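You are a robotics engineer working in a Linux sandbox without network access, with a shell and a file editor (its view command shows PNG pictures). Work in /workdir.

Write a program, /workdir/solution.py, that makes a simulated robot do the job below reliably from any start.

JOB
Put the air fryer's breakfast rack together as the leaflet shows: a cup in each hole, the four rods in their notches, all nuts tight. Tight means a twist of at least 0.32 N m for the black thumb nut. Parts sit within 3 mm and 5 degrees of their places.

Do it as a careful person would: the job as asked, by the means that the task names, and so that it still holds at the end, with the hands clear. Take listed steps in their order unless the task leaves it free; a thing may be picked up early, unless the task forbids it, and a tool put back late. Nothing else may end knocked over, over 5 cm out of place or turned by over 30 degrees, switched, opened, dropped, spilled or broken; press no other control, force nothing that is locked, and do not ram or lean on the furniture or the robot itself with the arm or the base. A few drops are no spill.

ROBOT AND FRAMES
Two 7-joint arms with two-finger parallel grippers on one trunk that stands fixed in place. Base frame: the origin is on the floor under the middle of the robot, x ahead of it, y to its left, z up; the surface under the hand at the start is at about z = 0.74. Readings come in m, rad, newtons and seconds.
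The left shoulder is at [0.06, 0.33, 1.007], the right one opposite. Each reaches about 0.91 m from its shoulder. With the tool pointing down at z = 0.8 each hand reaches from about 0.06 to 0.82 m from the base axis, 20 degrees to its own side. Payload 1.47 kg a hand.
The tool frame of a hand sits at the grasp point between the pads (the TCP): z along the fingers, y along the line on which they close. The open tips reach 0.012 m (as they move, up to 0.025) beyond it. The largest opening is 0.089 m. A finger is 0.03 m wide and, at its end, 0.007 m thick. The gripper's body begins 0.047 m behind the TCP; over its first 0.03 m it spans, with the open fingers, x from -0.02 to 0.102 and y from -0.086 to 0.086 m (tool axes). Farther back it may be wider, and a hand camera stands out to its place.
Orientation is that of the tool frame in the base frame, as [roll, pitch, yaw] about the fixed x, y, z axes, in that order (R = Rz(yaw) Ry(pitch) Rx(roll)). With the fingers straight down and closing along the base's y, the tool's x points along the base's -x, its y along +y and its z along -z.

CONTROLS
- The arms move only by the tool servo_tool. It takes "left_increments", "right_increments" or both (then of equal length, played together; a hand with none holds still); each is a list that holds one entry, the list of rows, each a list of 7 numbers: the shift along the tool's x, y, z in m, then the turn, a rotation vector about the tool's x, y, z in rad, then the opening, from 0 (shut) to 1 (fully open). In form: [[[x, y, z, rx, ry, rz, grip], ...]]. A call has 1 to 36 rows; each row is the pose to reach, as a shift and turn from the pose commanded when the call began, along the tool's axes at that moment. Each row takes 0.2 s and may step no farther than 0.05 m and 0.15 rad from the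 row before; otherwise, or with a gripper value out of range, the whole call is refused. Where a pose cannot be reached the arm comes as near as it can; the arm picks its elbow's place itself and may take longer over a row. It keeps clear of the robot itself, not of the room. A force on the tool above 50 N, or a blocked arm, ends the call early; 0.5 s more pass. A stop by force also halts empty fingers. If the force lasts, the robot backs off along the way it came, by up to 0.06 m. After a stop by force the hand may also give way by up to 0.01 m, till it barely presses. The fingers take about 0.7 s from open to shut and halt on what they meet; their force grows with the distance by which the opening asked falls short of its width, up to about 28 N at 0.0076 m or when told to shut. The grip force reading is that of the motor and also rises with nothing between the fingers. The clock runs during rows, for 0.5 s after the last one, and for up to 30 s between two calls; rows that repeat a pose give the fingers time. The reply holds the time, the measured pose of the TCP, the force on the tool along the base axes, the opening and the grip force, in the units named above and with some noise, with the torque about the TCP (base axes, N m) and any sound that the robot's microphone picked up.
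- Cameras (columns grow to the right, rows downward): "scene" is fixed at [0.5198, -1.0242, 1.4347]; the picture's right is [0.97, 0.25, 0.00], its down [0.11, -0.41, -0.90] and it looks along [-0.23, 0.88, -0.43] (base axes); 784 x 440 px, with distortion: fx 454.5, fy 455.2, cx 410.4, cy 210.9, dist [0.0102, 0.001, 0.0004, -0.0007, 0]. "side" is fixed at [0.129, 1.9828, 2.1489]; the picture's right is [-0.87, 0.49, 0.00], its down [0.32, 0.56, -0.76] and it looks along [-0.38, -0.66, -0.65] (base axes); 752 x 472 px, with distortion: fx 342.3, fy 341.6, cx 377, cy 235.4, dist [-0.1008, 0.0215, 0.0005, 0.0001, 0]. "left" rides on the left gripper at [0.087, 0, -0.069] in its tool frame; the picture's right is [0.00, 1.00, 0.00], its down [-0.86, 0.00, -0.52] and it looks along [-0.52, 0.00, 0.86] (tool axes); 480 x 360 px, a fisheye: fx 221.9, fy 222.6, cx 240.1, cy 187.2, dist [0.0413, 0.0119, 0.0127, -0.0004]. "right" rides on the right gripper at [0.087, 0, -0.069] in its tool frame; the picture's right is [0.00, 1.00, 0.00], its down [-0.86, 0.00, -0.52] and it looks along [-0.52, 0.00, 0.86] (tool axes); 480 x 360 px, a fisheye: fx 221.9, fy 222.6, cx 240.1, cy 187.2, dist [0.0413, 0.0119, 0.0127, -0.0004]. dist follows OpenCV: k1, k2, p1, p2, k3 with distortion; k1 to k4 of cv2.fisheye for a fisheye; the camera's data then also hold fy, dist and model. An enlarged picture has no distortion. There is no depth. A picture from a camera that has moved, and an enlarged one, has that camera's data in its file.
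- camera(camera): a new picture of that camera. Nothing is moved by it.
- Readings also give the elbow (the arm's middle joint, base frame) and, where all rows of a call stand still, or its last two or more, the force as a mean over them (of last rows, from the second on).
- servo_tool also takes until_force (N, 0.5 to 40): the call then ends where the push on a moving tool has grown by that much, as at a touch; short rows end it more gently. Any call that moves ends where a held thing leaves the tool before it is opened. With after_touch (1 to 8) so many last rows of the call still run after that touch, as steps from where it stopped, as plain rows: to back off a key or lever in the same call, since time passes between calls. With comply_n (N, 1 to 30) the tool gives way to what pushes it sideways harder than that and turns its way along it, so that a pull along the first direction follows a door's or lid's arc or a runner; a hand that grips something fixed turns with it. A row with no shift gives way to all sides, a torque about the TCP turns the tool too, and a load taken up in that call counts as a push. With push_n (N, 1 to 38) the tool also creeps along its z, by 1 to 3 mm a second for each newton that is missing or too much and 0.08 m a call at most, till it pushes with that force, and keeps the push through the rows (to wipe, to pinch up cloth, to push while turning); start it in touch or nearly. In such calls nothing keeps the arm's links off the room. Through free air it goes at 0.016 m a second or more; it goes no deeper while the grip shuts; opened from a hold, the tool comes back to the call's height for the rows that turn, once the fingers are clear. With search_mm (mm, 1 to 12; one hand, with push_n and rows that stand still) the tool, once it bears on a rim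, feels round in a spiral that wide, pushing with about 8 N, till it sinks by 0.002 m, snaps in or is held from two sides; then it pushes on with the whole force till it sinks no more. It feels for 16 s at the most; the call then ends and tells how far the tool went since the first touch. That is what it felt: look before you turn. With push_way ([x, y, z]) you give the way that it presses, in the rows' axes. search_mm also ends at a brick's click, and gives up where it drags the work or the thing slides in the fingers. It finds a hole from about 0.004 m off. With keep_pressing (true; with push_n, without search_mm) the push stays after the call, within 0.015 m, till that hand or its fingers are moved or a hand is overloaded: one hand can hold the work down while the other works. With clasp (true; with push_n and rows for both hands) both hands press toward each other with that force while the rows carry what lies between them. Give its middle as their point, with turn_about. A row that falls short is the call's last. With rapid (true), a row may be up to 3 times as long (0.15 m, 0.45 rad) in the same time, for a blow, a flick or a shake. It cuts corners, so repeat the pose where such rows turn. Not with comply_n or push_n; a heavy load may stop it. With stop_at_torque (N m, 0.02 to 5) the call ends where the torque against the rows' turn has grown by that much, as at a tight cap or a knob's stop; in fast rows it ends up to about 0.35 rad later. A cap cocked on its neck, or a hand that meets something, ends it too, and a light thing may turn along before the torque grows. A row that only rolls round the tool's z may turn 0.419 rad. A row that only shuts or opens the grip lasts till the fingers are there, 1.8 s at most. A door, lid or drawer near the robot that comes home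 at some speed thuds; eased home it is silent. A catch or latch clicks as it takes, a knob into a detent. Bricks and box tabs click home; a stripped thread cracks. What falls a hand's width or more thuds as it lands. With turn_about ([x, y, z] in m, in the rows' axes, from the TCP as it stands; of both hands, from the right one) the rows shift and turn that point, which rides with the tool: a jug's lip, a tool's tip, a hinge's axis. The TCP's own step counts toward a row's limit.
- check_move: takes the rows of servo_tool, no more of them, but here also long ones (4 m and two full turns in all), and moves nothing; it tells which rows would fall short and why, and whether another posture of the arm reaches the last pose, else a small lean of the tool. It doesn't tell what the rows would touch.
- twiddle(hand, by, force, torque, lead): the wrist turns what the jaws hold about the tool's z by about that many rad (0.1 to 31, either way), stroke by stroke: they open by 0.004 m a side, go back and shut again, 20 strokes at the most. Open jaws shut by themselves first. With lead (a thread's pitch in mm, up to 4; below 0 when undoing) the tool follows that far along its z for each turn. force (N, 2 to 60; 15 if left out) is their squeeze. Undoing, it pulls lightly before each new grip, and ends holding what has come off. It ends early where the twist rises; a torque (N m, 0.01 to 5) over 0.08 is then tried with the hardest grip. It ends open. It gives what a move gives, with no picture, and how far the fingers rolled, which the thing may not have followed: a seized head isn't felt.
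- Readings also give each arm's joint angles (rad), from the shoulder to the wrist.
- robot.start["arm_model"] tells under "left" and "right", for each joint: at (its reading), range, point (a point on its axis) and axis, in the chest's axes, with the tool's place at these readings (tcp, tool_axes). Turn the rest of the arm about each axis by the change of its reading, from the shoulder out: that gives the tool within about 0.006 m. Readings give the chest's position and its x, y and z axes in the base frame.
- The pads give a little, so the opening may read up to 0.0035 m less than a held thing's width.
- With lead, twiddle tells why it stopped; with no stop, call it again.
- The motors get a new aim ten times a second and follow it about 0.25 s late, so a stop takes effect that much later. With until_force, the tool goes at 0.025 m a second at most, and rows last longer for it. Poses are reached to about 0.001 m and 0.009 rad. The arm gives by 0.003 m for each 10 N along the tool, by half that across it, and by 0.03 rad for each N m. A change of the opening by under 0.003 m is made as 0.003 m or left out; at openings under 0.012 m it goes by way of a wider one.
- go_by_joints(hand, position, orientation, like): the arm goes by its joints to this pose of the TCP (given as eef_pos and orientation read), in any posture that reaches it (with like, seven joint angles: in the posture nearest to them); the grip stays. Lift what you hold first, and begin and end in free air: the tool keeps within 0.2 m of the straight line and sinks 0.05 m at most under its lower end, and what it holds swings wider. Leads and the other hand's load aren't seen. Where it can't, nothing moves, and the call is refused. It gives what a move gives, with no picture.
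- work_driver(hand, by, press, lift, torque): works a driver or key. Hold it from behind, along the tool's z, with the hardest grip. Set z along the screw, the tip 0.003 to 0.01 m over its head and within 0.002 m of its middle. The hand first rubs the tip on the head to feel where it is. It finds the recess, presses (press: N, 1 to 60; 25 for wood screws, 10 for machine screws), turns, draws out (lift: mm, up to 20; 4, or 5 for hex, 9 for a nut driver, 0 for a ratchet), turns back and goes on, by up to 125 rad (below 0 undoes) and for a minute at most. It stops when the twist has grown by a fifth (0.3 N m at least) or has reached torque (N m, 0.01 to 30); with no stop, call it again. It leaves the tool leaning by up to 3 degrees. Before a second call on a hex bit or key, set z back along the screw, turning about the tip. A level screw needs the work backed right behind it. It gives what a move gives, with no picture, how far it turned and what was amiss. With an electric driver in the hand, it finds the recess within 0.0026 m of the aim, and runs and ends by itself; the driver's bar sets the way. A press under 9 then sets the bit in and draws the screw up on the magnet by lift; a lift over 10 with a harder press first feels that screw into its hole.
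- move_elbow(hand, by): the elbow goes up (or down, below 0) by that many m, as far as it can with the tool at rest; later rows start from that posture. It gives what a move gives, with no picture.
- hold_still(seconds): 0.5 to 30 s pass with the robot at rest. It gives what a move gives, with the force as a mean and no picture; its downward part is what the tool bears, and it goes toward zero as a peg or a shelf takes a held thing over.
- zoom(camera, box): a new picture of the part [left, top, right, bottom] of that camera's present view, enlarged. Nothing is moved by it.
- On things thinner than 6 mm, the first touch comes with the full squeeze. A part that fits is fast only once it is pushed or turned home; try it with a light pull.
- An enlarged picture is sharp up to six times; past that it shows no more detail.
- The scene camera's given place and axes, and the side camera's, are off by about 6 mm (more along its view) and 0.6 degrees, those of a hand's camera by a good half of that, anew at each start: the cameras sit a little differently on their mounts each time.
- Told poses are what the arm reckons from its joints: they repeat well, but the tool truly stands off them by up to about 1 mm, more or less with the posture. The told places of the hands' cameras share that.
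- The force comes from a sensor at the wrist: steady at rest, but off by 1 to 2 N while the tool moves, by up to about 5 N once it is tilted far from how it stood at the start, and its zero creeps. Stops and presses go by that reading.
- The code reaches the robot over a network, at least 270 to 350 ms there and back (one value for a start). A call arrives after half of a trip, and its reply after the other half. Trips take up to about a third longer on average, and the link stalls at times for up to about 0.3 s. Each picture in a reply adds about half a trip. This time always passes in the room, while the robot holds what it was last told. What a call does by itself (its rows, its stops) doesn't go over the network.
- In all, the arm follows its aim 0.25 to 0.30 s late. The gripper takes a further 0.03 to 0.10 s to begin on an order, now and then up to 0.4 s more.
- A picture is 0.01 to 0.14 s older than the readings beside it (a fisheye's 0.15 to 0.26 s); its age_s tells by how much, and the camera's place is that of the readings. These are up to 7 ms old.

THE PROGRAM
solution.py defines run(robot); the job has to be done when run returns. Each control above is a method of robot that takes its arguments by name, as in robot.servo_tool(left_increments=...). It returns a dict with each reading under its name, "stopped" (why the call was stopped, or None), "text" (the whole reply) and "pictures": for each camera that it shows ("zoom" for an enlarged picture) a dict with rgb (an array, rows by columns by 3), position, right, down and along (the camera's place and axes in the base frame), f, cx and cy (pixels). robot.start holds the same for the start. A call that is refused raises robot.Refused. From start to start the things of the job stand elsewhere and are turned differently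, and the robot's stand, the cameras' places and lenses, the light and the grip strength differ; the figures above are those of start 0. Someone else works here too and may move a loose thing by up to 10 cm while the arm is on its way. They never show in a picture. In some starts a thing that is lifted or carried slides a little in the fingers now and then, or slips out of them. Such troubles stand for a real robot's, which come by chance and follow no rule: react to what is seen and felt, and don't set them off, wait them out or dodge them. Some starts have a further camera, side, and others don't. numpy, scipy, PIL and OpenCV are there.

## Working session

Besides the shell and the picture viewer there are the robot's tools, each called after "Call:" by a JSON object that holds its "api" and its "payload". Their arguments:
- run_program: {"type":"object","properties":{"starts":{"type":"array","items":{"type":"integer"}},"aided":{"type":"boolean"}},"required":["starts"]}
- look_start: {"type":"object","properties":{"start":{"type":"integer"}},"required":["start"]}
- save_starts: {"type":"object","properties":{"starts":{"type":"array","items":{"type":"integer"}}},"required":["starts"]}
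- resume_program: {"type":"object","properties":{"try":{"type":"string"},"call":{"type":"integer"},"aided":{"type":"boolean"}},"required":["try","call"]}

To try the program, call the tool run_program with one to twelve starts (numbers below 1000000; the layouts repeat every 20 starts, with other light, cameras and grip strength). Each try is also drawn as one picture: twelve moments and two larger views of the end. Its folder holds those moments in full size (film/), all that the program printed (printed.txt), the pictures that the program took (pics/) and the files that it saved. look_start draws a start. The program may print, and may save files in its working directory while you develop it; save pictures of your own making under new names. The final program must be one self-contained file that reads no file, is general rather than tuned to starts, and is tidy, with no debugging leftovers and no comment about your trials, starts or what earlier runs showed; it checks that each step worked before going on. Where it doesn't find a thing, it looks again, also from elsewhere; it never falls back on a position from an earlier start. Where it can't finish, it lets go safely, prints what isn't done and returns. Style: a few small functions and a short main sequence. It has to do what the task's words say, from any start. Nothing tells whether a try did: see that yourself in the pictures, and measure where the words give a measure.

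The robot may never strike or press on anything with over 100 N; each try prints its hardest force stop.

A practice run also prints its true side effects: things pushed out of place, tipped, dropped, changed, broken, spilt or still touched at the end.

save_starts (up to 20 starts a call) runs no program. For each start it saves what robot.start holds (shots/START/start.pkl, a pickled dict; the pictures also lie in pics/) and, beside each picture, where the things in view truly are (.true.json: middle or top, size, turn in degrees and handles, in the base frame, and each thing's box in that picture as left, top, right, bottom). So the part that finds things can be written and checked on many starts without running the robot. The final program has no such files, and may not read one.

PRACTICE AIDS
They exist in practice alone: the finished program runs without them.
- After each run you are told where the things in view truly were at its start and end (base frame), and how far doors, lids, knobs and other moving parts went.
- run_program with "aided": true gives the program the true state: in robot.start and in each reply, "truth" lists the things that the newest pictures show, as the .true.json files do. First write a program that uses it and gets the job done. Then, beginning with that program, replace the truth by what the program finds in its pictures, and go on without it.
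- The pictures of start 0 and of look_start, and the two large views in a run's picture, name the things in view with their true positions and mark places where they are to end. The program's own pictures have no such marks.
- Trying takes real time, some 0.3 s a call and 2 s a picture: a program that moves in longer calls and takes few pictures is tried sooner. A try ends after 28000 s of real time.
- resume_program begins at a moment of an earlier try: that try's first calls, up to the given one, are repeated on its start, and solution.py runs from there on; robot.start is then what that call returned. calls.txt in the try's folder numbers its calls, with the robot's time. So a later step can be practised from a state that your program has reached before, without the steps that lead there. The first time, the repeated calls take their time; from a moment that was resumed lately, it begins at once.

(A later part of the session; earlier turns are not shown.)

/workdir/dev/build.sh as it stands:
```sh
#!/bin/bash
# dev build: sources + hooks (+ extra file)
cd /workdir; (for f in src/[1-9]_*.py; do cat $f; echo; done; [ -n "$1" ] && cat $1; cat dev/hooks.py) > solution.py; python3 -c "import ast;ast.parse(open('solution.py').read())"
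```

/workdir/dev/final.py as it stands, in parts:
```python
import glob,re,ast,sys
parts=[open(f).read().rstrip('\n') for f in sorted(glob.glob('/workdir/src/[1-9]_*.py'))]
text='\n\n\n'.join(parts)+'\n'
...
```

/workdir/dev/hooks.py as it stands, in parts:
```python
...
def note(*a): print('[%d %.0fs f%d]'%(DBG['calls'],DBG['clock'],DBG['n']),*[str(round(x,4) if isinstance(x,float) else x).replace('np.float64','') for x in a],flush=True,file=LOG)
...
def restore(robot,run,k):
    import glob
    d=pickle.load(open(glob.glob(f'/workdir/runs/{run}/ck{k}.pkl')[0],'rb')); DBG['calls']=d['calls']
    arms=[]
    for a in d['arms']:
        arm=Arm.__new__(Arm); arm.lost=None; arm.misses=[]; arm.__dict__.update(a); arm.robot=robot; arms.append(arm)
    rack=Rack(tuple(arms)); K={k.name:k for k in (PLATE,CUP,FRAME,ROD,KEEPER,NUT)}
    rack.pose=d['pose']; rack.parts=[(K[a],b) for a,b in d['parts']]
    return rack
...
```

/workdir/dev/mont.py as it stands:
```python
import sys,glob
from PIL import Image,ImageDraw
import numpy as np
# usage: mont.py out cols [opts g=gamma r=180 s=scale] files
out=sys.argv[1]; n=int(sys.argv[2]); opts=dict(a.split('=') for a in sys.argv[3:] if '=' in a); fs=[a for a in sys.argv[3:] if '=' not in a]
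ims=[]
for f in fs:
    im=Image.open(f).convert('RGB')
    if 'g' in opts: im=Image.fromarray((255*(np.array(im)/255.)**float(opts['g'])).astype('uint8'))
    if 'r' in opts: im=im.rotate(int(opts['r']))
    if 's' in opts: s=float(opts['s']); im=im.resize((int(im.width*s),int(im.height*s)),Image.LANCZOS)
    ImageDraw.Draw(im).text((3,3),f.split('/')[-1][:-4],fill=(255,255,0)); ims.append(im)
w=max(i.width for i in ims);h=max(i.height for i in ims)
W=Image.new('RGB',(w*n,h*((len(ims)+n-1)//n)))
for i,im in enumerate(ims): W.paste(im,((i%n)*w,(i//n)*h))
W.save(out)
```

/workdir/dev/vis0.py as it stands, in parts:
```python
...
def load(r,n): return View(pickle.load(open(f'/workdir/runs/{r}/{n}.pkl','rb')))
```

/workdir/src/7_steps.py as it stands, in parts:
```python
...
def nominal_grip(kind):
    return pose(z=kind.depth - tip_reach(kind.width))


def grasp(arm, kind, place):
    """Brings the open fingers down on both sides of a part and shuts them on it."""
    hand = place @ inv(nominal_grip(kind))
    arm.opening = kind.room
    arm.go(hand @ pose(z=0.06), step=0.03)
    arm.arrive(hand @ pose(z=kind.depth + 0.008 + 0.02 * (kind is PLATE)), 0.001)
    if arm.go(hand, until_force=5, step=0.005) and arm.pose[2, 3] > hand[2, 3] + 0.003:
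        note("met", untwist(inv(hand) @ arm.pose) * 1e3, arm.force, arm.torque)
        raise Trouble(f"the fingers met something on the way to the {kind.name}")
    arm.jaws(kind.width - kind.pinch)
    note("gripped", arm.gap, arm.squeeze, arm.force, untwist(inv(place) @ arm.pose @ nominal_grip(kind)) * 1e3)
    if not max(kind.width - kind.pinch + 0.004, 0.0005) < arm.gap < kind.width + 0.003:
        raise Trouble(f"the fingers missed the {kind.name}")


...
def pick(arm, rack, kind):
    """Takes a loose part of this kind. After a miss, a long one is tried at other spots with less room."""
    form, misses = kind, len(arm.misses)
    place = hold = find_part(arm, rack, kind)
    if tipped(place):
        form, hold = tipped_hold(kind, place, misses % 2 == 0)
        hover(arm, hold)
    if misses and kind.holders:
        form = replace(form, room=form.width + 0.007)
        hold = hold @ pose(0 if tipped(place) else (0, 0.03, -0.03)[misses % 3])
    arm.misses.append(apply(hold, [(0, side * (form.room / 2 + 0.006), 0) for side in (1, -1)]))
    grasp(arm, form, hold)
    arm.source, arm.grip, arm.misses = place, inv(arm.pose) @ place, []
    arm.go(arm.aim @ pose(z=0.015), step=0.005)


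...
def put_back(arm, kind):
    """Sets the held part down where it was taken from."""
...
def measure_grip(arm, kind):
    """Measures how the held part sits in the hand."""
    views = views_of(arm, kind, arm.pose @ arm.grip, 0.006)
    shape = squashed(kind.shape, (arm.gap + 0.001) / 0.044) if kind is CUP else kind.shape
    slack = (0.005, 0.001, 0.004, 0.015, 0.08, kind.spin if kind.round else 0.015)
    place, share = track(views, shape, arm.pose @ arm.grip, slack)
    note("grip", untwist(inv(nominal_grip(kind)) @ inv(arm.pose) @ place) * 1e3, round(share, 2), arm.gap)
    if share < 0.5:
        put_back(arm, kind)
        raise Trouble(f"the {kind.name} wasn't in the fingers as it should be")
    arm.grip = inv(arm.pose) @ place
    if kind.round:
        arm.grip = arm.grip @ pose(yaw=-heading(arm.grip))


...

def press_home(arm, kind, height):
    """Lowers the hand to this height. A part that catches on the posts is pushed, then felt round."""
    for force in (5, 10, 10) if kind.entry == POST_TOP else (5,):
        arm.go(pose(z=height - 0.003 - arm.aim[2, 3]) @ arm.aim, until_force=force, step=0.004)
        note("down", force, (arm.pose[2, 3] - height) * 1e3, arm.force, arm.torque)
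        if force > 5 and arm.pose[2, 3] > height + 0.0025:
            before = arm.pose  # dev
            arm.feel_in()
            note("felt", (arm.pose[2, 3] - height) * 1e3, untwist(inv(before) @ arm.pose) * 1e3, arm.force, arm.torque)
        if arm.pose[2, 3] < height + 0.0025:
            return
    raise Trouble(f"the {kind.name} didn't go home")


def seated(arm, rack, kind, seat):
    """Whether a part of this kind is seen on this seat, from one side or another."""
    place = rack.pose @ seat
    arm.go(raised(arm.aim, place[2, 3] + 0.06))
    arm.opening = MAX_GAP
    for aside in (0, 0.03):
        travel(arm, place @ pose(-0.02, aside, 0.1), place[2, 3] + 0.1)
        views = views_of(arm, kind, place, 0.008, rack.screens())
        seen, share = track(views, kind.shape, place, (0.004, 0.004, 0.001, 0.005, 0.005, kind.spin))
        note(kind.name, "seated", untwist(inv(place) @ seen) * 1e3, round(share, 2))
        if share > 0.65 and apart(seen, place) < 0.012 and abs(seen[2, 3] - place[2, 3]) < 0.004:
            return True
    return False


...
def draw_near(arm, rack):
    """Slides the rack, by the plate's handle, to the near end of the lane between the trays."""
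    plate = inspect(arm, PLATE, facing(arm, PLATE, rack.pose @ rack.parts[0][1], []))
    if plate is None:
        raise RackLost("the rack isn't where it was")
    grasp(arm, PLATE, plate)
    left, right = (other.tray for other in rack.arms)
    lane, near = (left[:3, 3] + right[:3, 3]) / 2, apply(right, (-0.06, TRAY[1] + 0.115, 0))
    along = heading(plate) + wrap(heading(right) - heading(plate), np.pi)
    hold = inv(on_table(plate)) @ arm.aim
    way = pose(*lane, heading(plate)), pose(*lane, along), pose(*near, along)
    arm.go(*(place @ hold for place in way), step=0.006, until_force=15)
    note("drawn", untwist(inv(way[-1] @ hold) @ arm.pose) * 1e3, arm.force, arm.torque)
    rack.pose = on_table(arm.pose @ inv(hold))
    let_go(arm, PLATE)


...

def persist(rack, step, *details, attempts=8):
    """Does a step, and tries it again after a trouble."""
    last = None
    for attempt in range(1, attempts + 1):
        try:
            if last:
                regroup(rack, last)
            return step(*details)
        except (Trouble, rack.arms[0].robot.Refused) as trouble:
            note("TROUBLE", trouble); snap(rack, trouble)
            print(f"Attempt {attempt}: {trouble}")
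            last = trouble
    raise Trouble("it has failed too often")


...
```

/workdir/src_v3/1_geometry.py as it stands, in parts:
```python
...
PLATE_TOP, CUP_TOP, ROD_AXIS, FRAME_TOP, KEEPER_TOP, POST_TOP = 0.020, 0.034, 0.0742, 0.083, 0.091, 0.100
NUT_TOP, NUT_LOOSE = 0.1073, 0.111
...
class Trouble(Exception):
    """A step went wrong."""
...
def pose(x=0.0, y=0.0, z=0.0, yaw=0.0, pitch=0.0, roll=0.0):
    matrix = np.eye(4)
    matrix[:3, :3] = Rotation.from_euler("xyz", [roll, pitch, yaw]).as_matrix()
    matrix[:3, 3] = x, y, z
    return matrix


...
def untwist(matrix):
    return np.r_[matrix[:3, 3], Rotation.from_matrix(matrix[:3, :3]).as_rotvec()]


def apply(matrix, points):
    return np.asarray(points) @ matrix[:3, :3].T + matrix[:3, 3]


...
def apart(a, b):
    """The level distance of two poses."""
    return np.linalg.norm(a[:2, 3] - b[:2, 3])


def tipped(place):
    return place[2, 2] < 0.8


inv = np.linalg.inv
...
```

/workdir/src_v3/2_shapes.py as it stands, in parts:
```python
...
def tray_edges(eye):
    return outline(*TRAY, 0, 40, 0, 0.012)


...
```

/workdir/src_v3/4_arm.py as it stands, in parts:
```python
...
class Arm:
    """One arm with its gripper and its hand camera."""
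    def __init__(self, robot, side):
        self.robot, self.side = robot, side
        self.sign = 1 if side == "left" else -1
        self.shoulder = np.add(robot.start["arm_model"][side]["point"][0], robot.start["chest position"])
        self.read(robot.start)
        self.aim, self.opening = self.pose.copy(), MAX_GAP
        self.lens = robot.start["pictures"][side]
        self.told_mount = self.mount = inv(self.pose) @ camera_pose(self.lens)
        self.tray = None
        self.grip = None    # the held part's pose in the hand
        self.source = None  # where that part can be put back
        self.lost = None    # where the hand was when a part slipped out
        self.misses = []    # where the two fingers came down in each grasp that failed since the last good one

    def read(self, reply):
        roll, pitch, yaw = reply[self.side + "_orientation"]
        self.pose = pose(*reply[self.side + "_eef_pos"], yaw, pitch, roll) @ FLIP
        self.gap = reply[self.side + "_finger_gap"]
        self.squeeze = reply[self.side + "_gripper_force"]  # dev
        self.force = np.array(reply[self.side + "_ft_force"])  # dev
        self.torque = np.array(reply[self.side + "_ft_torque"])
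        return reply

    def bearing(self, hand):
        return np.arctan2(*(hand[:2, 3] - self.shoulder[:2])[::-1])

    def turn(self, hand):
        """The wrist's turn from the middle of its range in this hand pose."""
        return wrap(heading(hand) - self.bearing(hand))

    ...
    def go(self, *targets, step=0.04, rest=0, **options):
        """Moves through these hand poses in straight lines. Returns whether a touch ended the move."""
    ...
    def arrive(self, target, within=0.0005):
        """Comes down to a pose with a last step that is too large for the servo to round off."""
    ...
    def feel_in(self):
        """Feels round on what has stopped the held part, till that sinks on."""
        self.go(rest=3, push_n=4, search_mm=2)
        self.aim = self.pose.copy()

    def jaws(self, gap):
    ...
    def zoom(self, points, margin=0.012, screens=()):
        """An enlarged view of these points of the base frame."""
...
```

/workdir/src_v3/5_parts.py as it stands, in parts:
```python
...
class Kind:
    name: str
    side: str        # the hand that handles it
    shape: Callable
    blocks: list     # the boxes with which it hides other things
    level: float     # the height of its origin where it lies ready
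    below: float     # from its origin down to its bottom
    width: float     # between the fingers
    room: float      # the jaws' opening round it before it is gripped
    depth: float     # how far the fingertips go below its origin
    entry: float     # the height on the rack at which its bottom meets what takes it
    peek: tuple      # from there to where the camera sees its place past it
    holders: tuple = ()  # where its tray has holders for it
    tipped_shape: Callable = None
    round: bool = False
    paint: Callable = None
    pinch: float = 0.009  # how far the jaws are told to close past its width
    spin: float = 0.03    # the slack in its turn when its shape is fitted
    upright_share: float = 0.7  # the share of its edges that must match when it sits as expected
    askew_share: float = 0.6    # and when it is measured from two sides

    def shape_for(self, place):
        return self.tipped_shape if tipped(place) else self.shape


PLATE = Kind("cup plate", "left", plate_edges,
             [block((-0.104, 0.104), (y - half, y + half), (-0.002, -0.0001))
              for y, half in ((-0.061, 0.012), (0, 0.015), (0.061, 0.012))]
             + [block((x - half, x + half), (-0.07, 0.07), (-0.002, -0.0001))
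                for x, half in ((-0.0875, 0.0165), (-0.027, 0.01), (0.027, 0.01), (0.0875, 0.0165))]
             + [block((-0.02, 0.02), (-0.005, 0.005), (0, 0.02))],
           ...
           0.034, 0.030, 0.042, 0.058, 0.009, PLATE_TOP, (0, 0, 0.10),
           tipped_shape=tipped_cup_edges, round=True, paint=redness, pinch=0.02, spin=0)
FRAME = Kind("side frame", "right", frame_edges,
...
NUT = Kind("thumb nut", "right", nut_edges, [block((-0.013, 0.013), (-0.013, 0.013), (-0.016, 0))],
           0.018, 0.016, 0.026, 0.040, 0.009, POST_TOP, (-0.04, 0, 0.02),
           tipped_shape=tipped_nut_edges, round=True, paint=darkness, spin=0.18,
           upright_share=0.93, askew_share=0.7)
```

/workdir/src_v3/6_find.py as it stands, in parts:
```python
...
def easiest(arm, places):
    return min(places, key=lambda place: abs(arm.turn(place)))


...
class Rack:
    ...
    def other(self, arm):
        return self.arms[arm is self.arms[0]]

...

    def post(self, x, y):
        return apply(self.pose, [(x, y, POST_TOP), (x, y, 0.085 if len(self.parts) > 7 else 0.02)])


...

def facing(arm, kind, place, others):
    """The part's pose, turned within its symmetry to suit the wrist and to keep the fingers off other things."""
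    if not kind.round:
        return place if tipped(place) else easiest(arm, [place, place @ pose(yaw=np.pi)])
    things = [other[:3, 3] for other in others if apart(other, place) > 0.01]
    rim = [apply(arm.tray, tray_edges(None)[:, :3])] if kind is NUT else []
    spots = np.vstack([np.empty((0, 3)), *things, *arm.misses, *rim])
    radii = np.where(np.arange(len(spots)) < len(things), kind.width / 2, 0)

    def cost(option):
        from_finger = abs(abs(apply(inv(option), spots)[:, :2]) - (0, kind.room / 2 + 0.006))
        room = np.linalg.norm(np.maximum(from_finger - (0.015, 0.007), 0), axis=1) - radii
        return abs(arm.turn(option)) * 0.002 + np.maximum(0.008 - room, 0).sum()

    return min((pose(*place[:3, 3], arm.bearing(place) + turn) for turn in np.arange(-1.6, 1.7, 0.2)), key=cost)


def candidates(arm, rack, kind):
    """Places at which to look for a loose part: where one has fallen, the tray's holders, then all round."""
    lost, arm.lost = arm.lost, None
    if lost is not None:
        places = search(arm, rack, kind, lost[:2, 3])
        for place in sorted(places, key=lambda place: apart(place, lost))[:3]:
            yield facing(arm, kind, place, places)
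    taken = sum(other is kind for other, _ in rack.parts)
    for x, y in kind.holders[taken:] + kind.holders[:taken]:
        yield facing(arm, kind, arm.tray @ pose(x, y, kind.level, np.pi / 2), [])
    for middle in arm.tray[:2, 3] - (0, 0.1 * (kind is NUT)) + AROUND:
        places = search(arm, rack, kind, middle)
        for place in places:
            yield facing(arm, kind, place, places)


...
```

View /tmp/m.png

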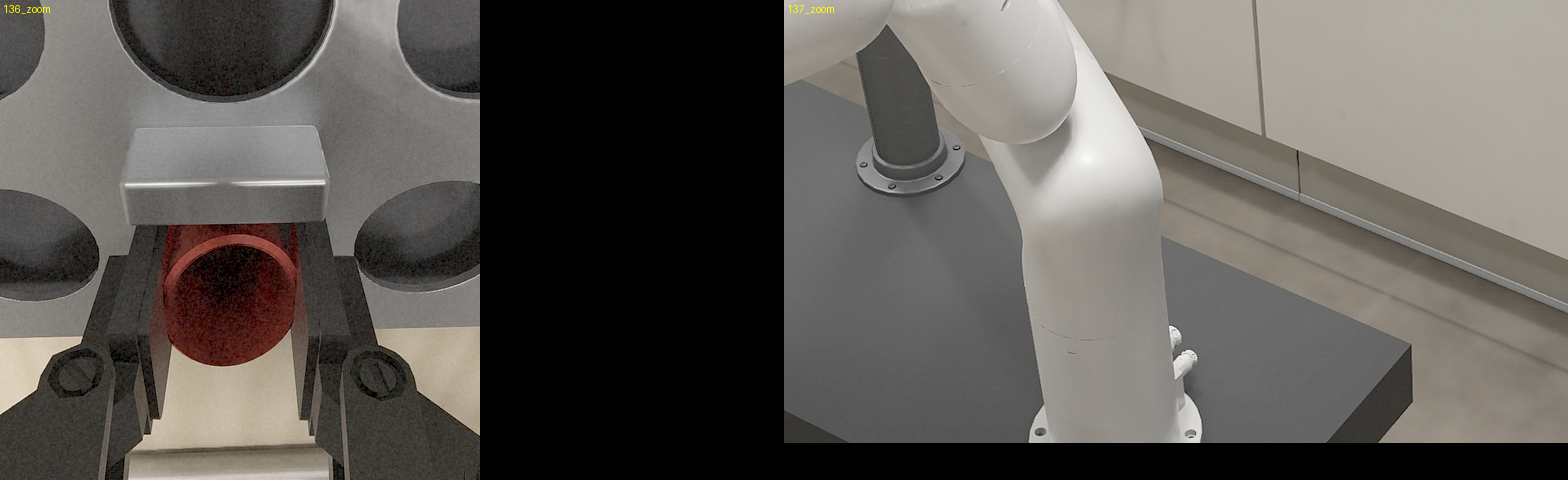

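```bash
cd /workdir; cat /tmp/ed.py; cp -r src src_v3b; cat > /tmp/e1.py <<'E'
exec(open('/tmp/ed.py').read())
def sub(f,old,new):
    f='/workdir/src/'+f; s=open(f).read(); assert s.count(old)==1,(f,old,s.count(old)); open(f,'w').write(s.replace(old,new))
sub('4_arm.py','''        self.force = np.array(reply[self.side + "_ft_force"])  # dev
''','''        self.force = np.array(reply[self.side + "_ft_force"])
''')
sub('4_arm.py','''        self.lost = None    # where''','''        self.tries = 0      # how often that part has been offered to its seat
        self.lost = None    # where''')
sub('5_parts.py','''    spin: float = 0.03 ''','''    drop: float = 0.0025  # from how far above its seat it goes home by itself
    spin: float = 0.03 ''')
sub('5_parts.py','pinch=0.02, spin=0)','pinch=0.02, drop=0.012, spin=0)')
sub('6_find.py','''    def post(self, x, y):''','''    def in_the_way(self, hand):
        """Whether the gripper's body would meet the rack in this hand pose."""
        body = [(x, y, 0.047) for x in np.linspace(-0.02, 0.1, 7) for y in np.linspace(-0.06, 0.06, 7)]
        return (apply(inv(self.pose) @ hand, body) ** 2 < np.square([0.102, 0.072, NUT_LOOSE])).all(axis=1).any()

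    def post(self, x, y):''')
s=open('/workdir/src/6_find.py').read()
a=s.index('def facing('); b=s.index('def candidates(')
s=s[:a]+'''def facing(arm, rack, kind, place, others=()):
    """The part's pose, turned within its symmetry to suit the wrist and to keep the hand off other things."""
    if tipped(place):
        return place
    things = [other[:3, 3] for other in others if kind.round and apart(other, place) > 0.01]
    rim = [apply(arm.tray, tray_edges(None)[:, :3])] if kind is NUT else []
    spots = np.vstack([np.empty((0, 3)), *things, *(arm.misses if kind.round else []), *rim])
    radii = np.where(np.arange(len(spots)) < len(things), kind.width / 2, 0)

    def cost(option):
        from_finger = abs(abs(apply(inv(option), spots)[:, :2]) - (0, kind.room / 2 + 0.006))
        room = np.linalg.norm(np.maximum(from_finger - (0.015, 0.007), 0), axis=1) - radii
        barred = rack.in_the_way(option @ inv(nominal_grip(kind))) + (abs(arm.turn(option)) > 2.6)
        return barred + abs(arm.turn(option)) * 0.002 + np.maximum(0.008 - room, 0).sum()

    if not kind.round:
        return min([place, place @ pose(yaw=np.pi)], key=cost)
    return min((pose(*place[:3, 3], arm.bearing(place) + turn) for turn in np.arange(-1.6, 1.7, 0.2)), key=cost)


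'''+s[b:]
s=s.replace('facing(arm, kind, place, places)','facing(arm, rack, kind, place, places)').replace('facing(arm, kind, arm.tray @ pose(x, y, kind.level, np.pi / 2), [])','facing(arm, rack, kind, arm.tray @ pose(x, y, kind.level, np.pi / 2))')
open('/workdir/src/6_find.py','w').write(s)
sub('7_steps.py','facing(arm, PLATE, rack.pose @ rack.parts[0][1], [])','easiest(arm, [rack.pose @ pose(0, 0, PLATE_TOP, yaw) for yaw in (0, np.pi)])')
sub('7_steps.py','''    arm.opening = kind.room
    arm.go(hand @ pose(z=0.06), step=0.03)
    arm.arrive(hand @ pose(z=kind.depth + 0.008 + 0.02 * (kind is PLATE)), 0.001)
    if arm.go(hand''','''    over = hand @ pose(z=kind.depth + 0.008 + 0.02 * (kind is PLATE))
    arm.opening = kind.room
    if arm.go(hand @ pose(z=0.06), over @ pose(z=0.005), until_force=10, step=0.01):
        raise Trouble(f"the hand met something on the way to the {kind.name}")
    arm.arrive(over, 0.001)
    if arm.go(hand''')
sub('7_steps.py','''    arm.misses.append(apply(hold''','''    if rack.in_the_way(hold @ inv(nominal_grip(form))):
        raise Trouble(f"the {kind.name} lies too close to the rack")
    arm.misses.append(apply(hold''')
sub('7_steps.py','''    arm.source, arm.grip, arm.misses = place, inv(arm.pose) @ place, []''','''    arm.source, arm.grip, arm.misses, arm.tries = place, inv(arm.pose) @ place, [], 0''')
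sub('7_steps.py','''    """Measures how the held part sits in the hand."""
''','''    """Measures how the held part sits in the hand. One that sits badly is put back for a new grip."""
    arm.tries += 1
''')
sub('7_steps.py','''    if share < 0.5:
        put_back(arm, kind)''','''    if share < 0.5 or arm.tries > 3:
        put_back(arm, kind)''')
s=open('/workdir/src/7_steps.py').read()
a=s.index('def press_home('); b=s.index('def seated(')
s=s[:a]+'''def press_home(arm, kind, height):
    """Lowers the hand to this height. A part that catches on the posts is pushed, then felt round.

    A nut that jams leaves the arm pulling on it, which would pluck it off as the fingers open.
    """
    unloaded, pull = arm.force[2], 0
    for force in (5, 10, 10) if kind.entry == POST_TOP else (5,):
        arm.go(pose(z=height - 0.003 - 0.0005 * pull - arm.aim[2, 3]) @ arm.aim, until_force=force, step=0.004)
        note("down", force, (arm.pose[2, 3] - height) * 1e3, arm.force, arm.torque)
        if force > 5 and arm.pose[2, 3] > height + kind.drop:
            before = arm.pose  # dev
            arm.feel_in()
            note("felt", (arm.pose[2, 3] - height) * 1e3, untwist(inv(before) @ arm.pose) * 1e3, arm.force, arm.torque)
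        if kind is NUT and arm.pose[2, 3] < height - 0.0022:
            raise Trouble("the nut sank beside its post")
        pull = max(unloaded - arm.force[2], 0) * (kind is NUT)
        if arm.pose[2, 3] < height + kind.drop and pull < 1.5:
            return
    raise Trouble(f"the {kind.name} didn't go home")


'''+s[b:]
s=s.replace('attempts=8','attempts=10')
open('/workdir/src/7_steps.py','w').write(s)
E
python3 /tmp/e1.py; sed -i 's/arm.lost=None; arm.misses=\[\];/arm.lost=None; arm.misses=[]; arm.tries=0;/' dev/hooks.py
cat > /tmp/p59.py <<'E'
import pickle
D=pickle.load(open('/workdir/runs/052_start56/ck1.pkl','rb'))['arms'][1]; M=pickle.load(open('/tmp/mount59.pkl','rb'))
def run(robot):
    r=robot.start
    arm=Arm.__new__(Arm); arm.robot=robot; arm.side='right'; arm.sign=-1; arm.read(r); arm.aim=arm.pose.copy(); arm.grip=None; arm.opening=0.017
    arm.told_mount=D['told_mount']; arm.mount=M; arm.lens=D['lens']
    def shot(tag,z=True):
        print(tag,arm.pose[:3,3]*1e3,np.degrees(Rotation.from_matrix(arm.pose[:3,:3]).as_euler('xyz')),arm.gap,arm.squeeze,arm.force,arm.torque)
        if z: arm.zoom(np.array([[0.382,-0.0065,0.83],[0.382,-0.0065,0.855]]),0.03)
    shot('start',False)
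    print(arm.go(pose(z=0.8673-0.003-0.0005*7.4-arm.aim[2,3])@arm.aim,until_force=10,step=0.004)); shot('pushed',False)
    arm.jaws(0.031); shot('open')
    arm.go(arm.aim@pose(z=0.04),step=0.015); shot('up')
E
dev/build.sh /tmp/p59.py
```

```text
def sub(f,a,b):
    p='/workdir/src/'+f; s=open(p).read(); assert s.count(a)==1,(f,a,s.count(a)); open(p,'w').write(s.replace(a,b))
```

Call:
{"api": "resume_program", "payload": {"try": "051_start59", "call": 553}}

```text
start 59: the program ran to its end; ended at 871 s after 5 calls; force stops 0; side effects: none; picture: runs/056_start59/film.png
truly, at the start (base frame, m): rack base middle [0.505, 0.107, 0.79], turned 21.0 degrees; cup plate middle [0.6, 0.365, 0.766], turned -90.0 degrees; egg cup middle [0.475, 0.441, 0.759], turned -90.0 degrees; egg cup middle [0.475, 0.365, 0.759], turned -90.0 degrees; egg cup middle [0.475, 0.289, 0.759], turned -90.0 degrees; egg cup middle [0.401, 0.441, 0.759], turned -90.0 degrees; egg cup middle [0.401, 0.365, 0.759], turned -90.0 degrees; egg cup middle [0.401, 0.289, 0.759], turned -90.0 degrees; side frame middle [0.665, -0.164, 0.775], turned -93.0 degrees; keeper bar middle [0.583, -0.16, 0.756], turned -93.0 degrees; side frame middle [0.625, -0.162, 0.775], turned -93.0 degrees; keeper bar middle [0.545, -0.158, 0.756], turned -93.0 degrees; sausage rod middle [0.502, -0.2, 0.758], turned -3.0 degrees; sausage rod middle [0.464, -0.198, 0.758], turned -3.0 degrees; sausage rod middle [0.426, -0.196, 0.758], turned -3.0 degrees; sausage rod middle [0.388, -0.194, 0.758], turned -3.0 degrees
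truly, at the end (base frame, m): rack base middle [0.478, 0.048, 0.79], turned -3.0 degrees; cup plate middle [0.477, 0.047, 0.769], turned 177.0 degrees; egg cup middle [0.479, 0.079, 0.759], turned 160.0 degrees; egg cup middle [0.532, 0.077, 0.759], turned 82.0 degrees; egg cup middle [0.475, 0.014, 0.759], turned -177.0 degrees; egg cup middle [0.53, 0.012, 0.759], turned 69.0 degrees; egg cup middle [0.423, 0.017, 0.759], turned -100.0 degrees; egg cup middle [0.426, 0.081, 0.759], turned -85.0 degrees; side frame middle [0.386, 0.052, 0.792], turned -93.0 degrees; keeper bar middle [0.386, 0.053, 0.827], turned -93.0 degrees; side frame middle [0.57, 0.042, 0.792], turned -93.0 degrees; keeper bar middle [0.569, 0.044, 0.827], turned -93.0 degrees; sausage rod middle [0.476, 0.007, 0.814], turned -93.0 degrees; sausage rod middle [0.477, 0.033, 0.814], turned -93.0 degrees; sausage rod middle [0.478, 0.06, 0.814], turned -93.0 degrees; sausage rod middle [0.48, 0.088, 0.814], turned -93.0 degrees
start [381.9  -7.  867. ] [-0.72 -0.23 45.49] 0.0256 27.8 [ 0.7  0.1 -7.9] [-0.01  0.12  0.  ]
True
pushed [383.1  -5.9 872.1] [-0.84 -0.63 45.49] 0.0256 28.0 [-0.4 -0.5 -0.3] [-0.02  0.01 -0.02]
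open [382.2  -6.7 871.9] [-0.84 -0.63 45.49] 0.0304 0.0 [ 0.2  0.2 -0.3] [-0.04  0.03 -0.01]
up [382.2  -6.2 912.2] [-0.84 -0.63 45.38] 0.0304 0.1 [ 0.5 -0.4 -0.1] [ 0.04  0.07 -0.01]
real 8
```

```bash
cd /workdir; P=runs/056_start59/pics; python3 dev/mont.py /tmp/m.png 2 g=0.55 $(ls $P/*zoom.png | tail -2)
```

```text
(no output)
```

View /tmp/m.png

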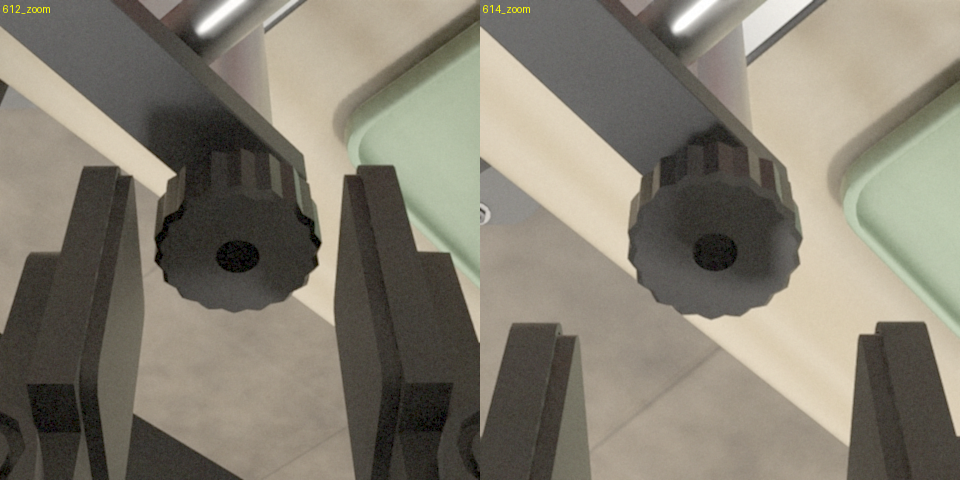

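```bash
cd /workdir; dev/build.sh
```

```text
(no output)
```

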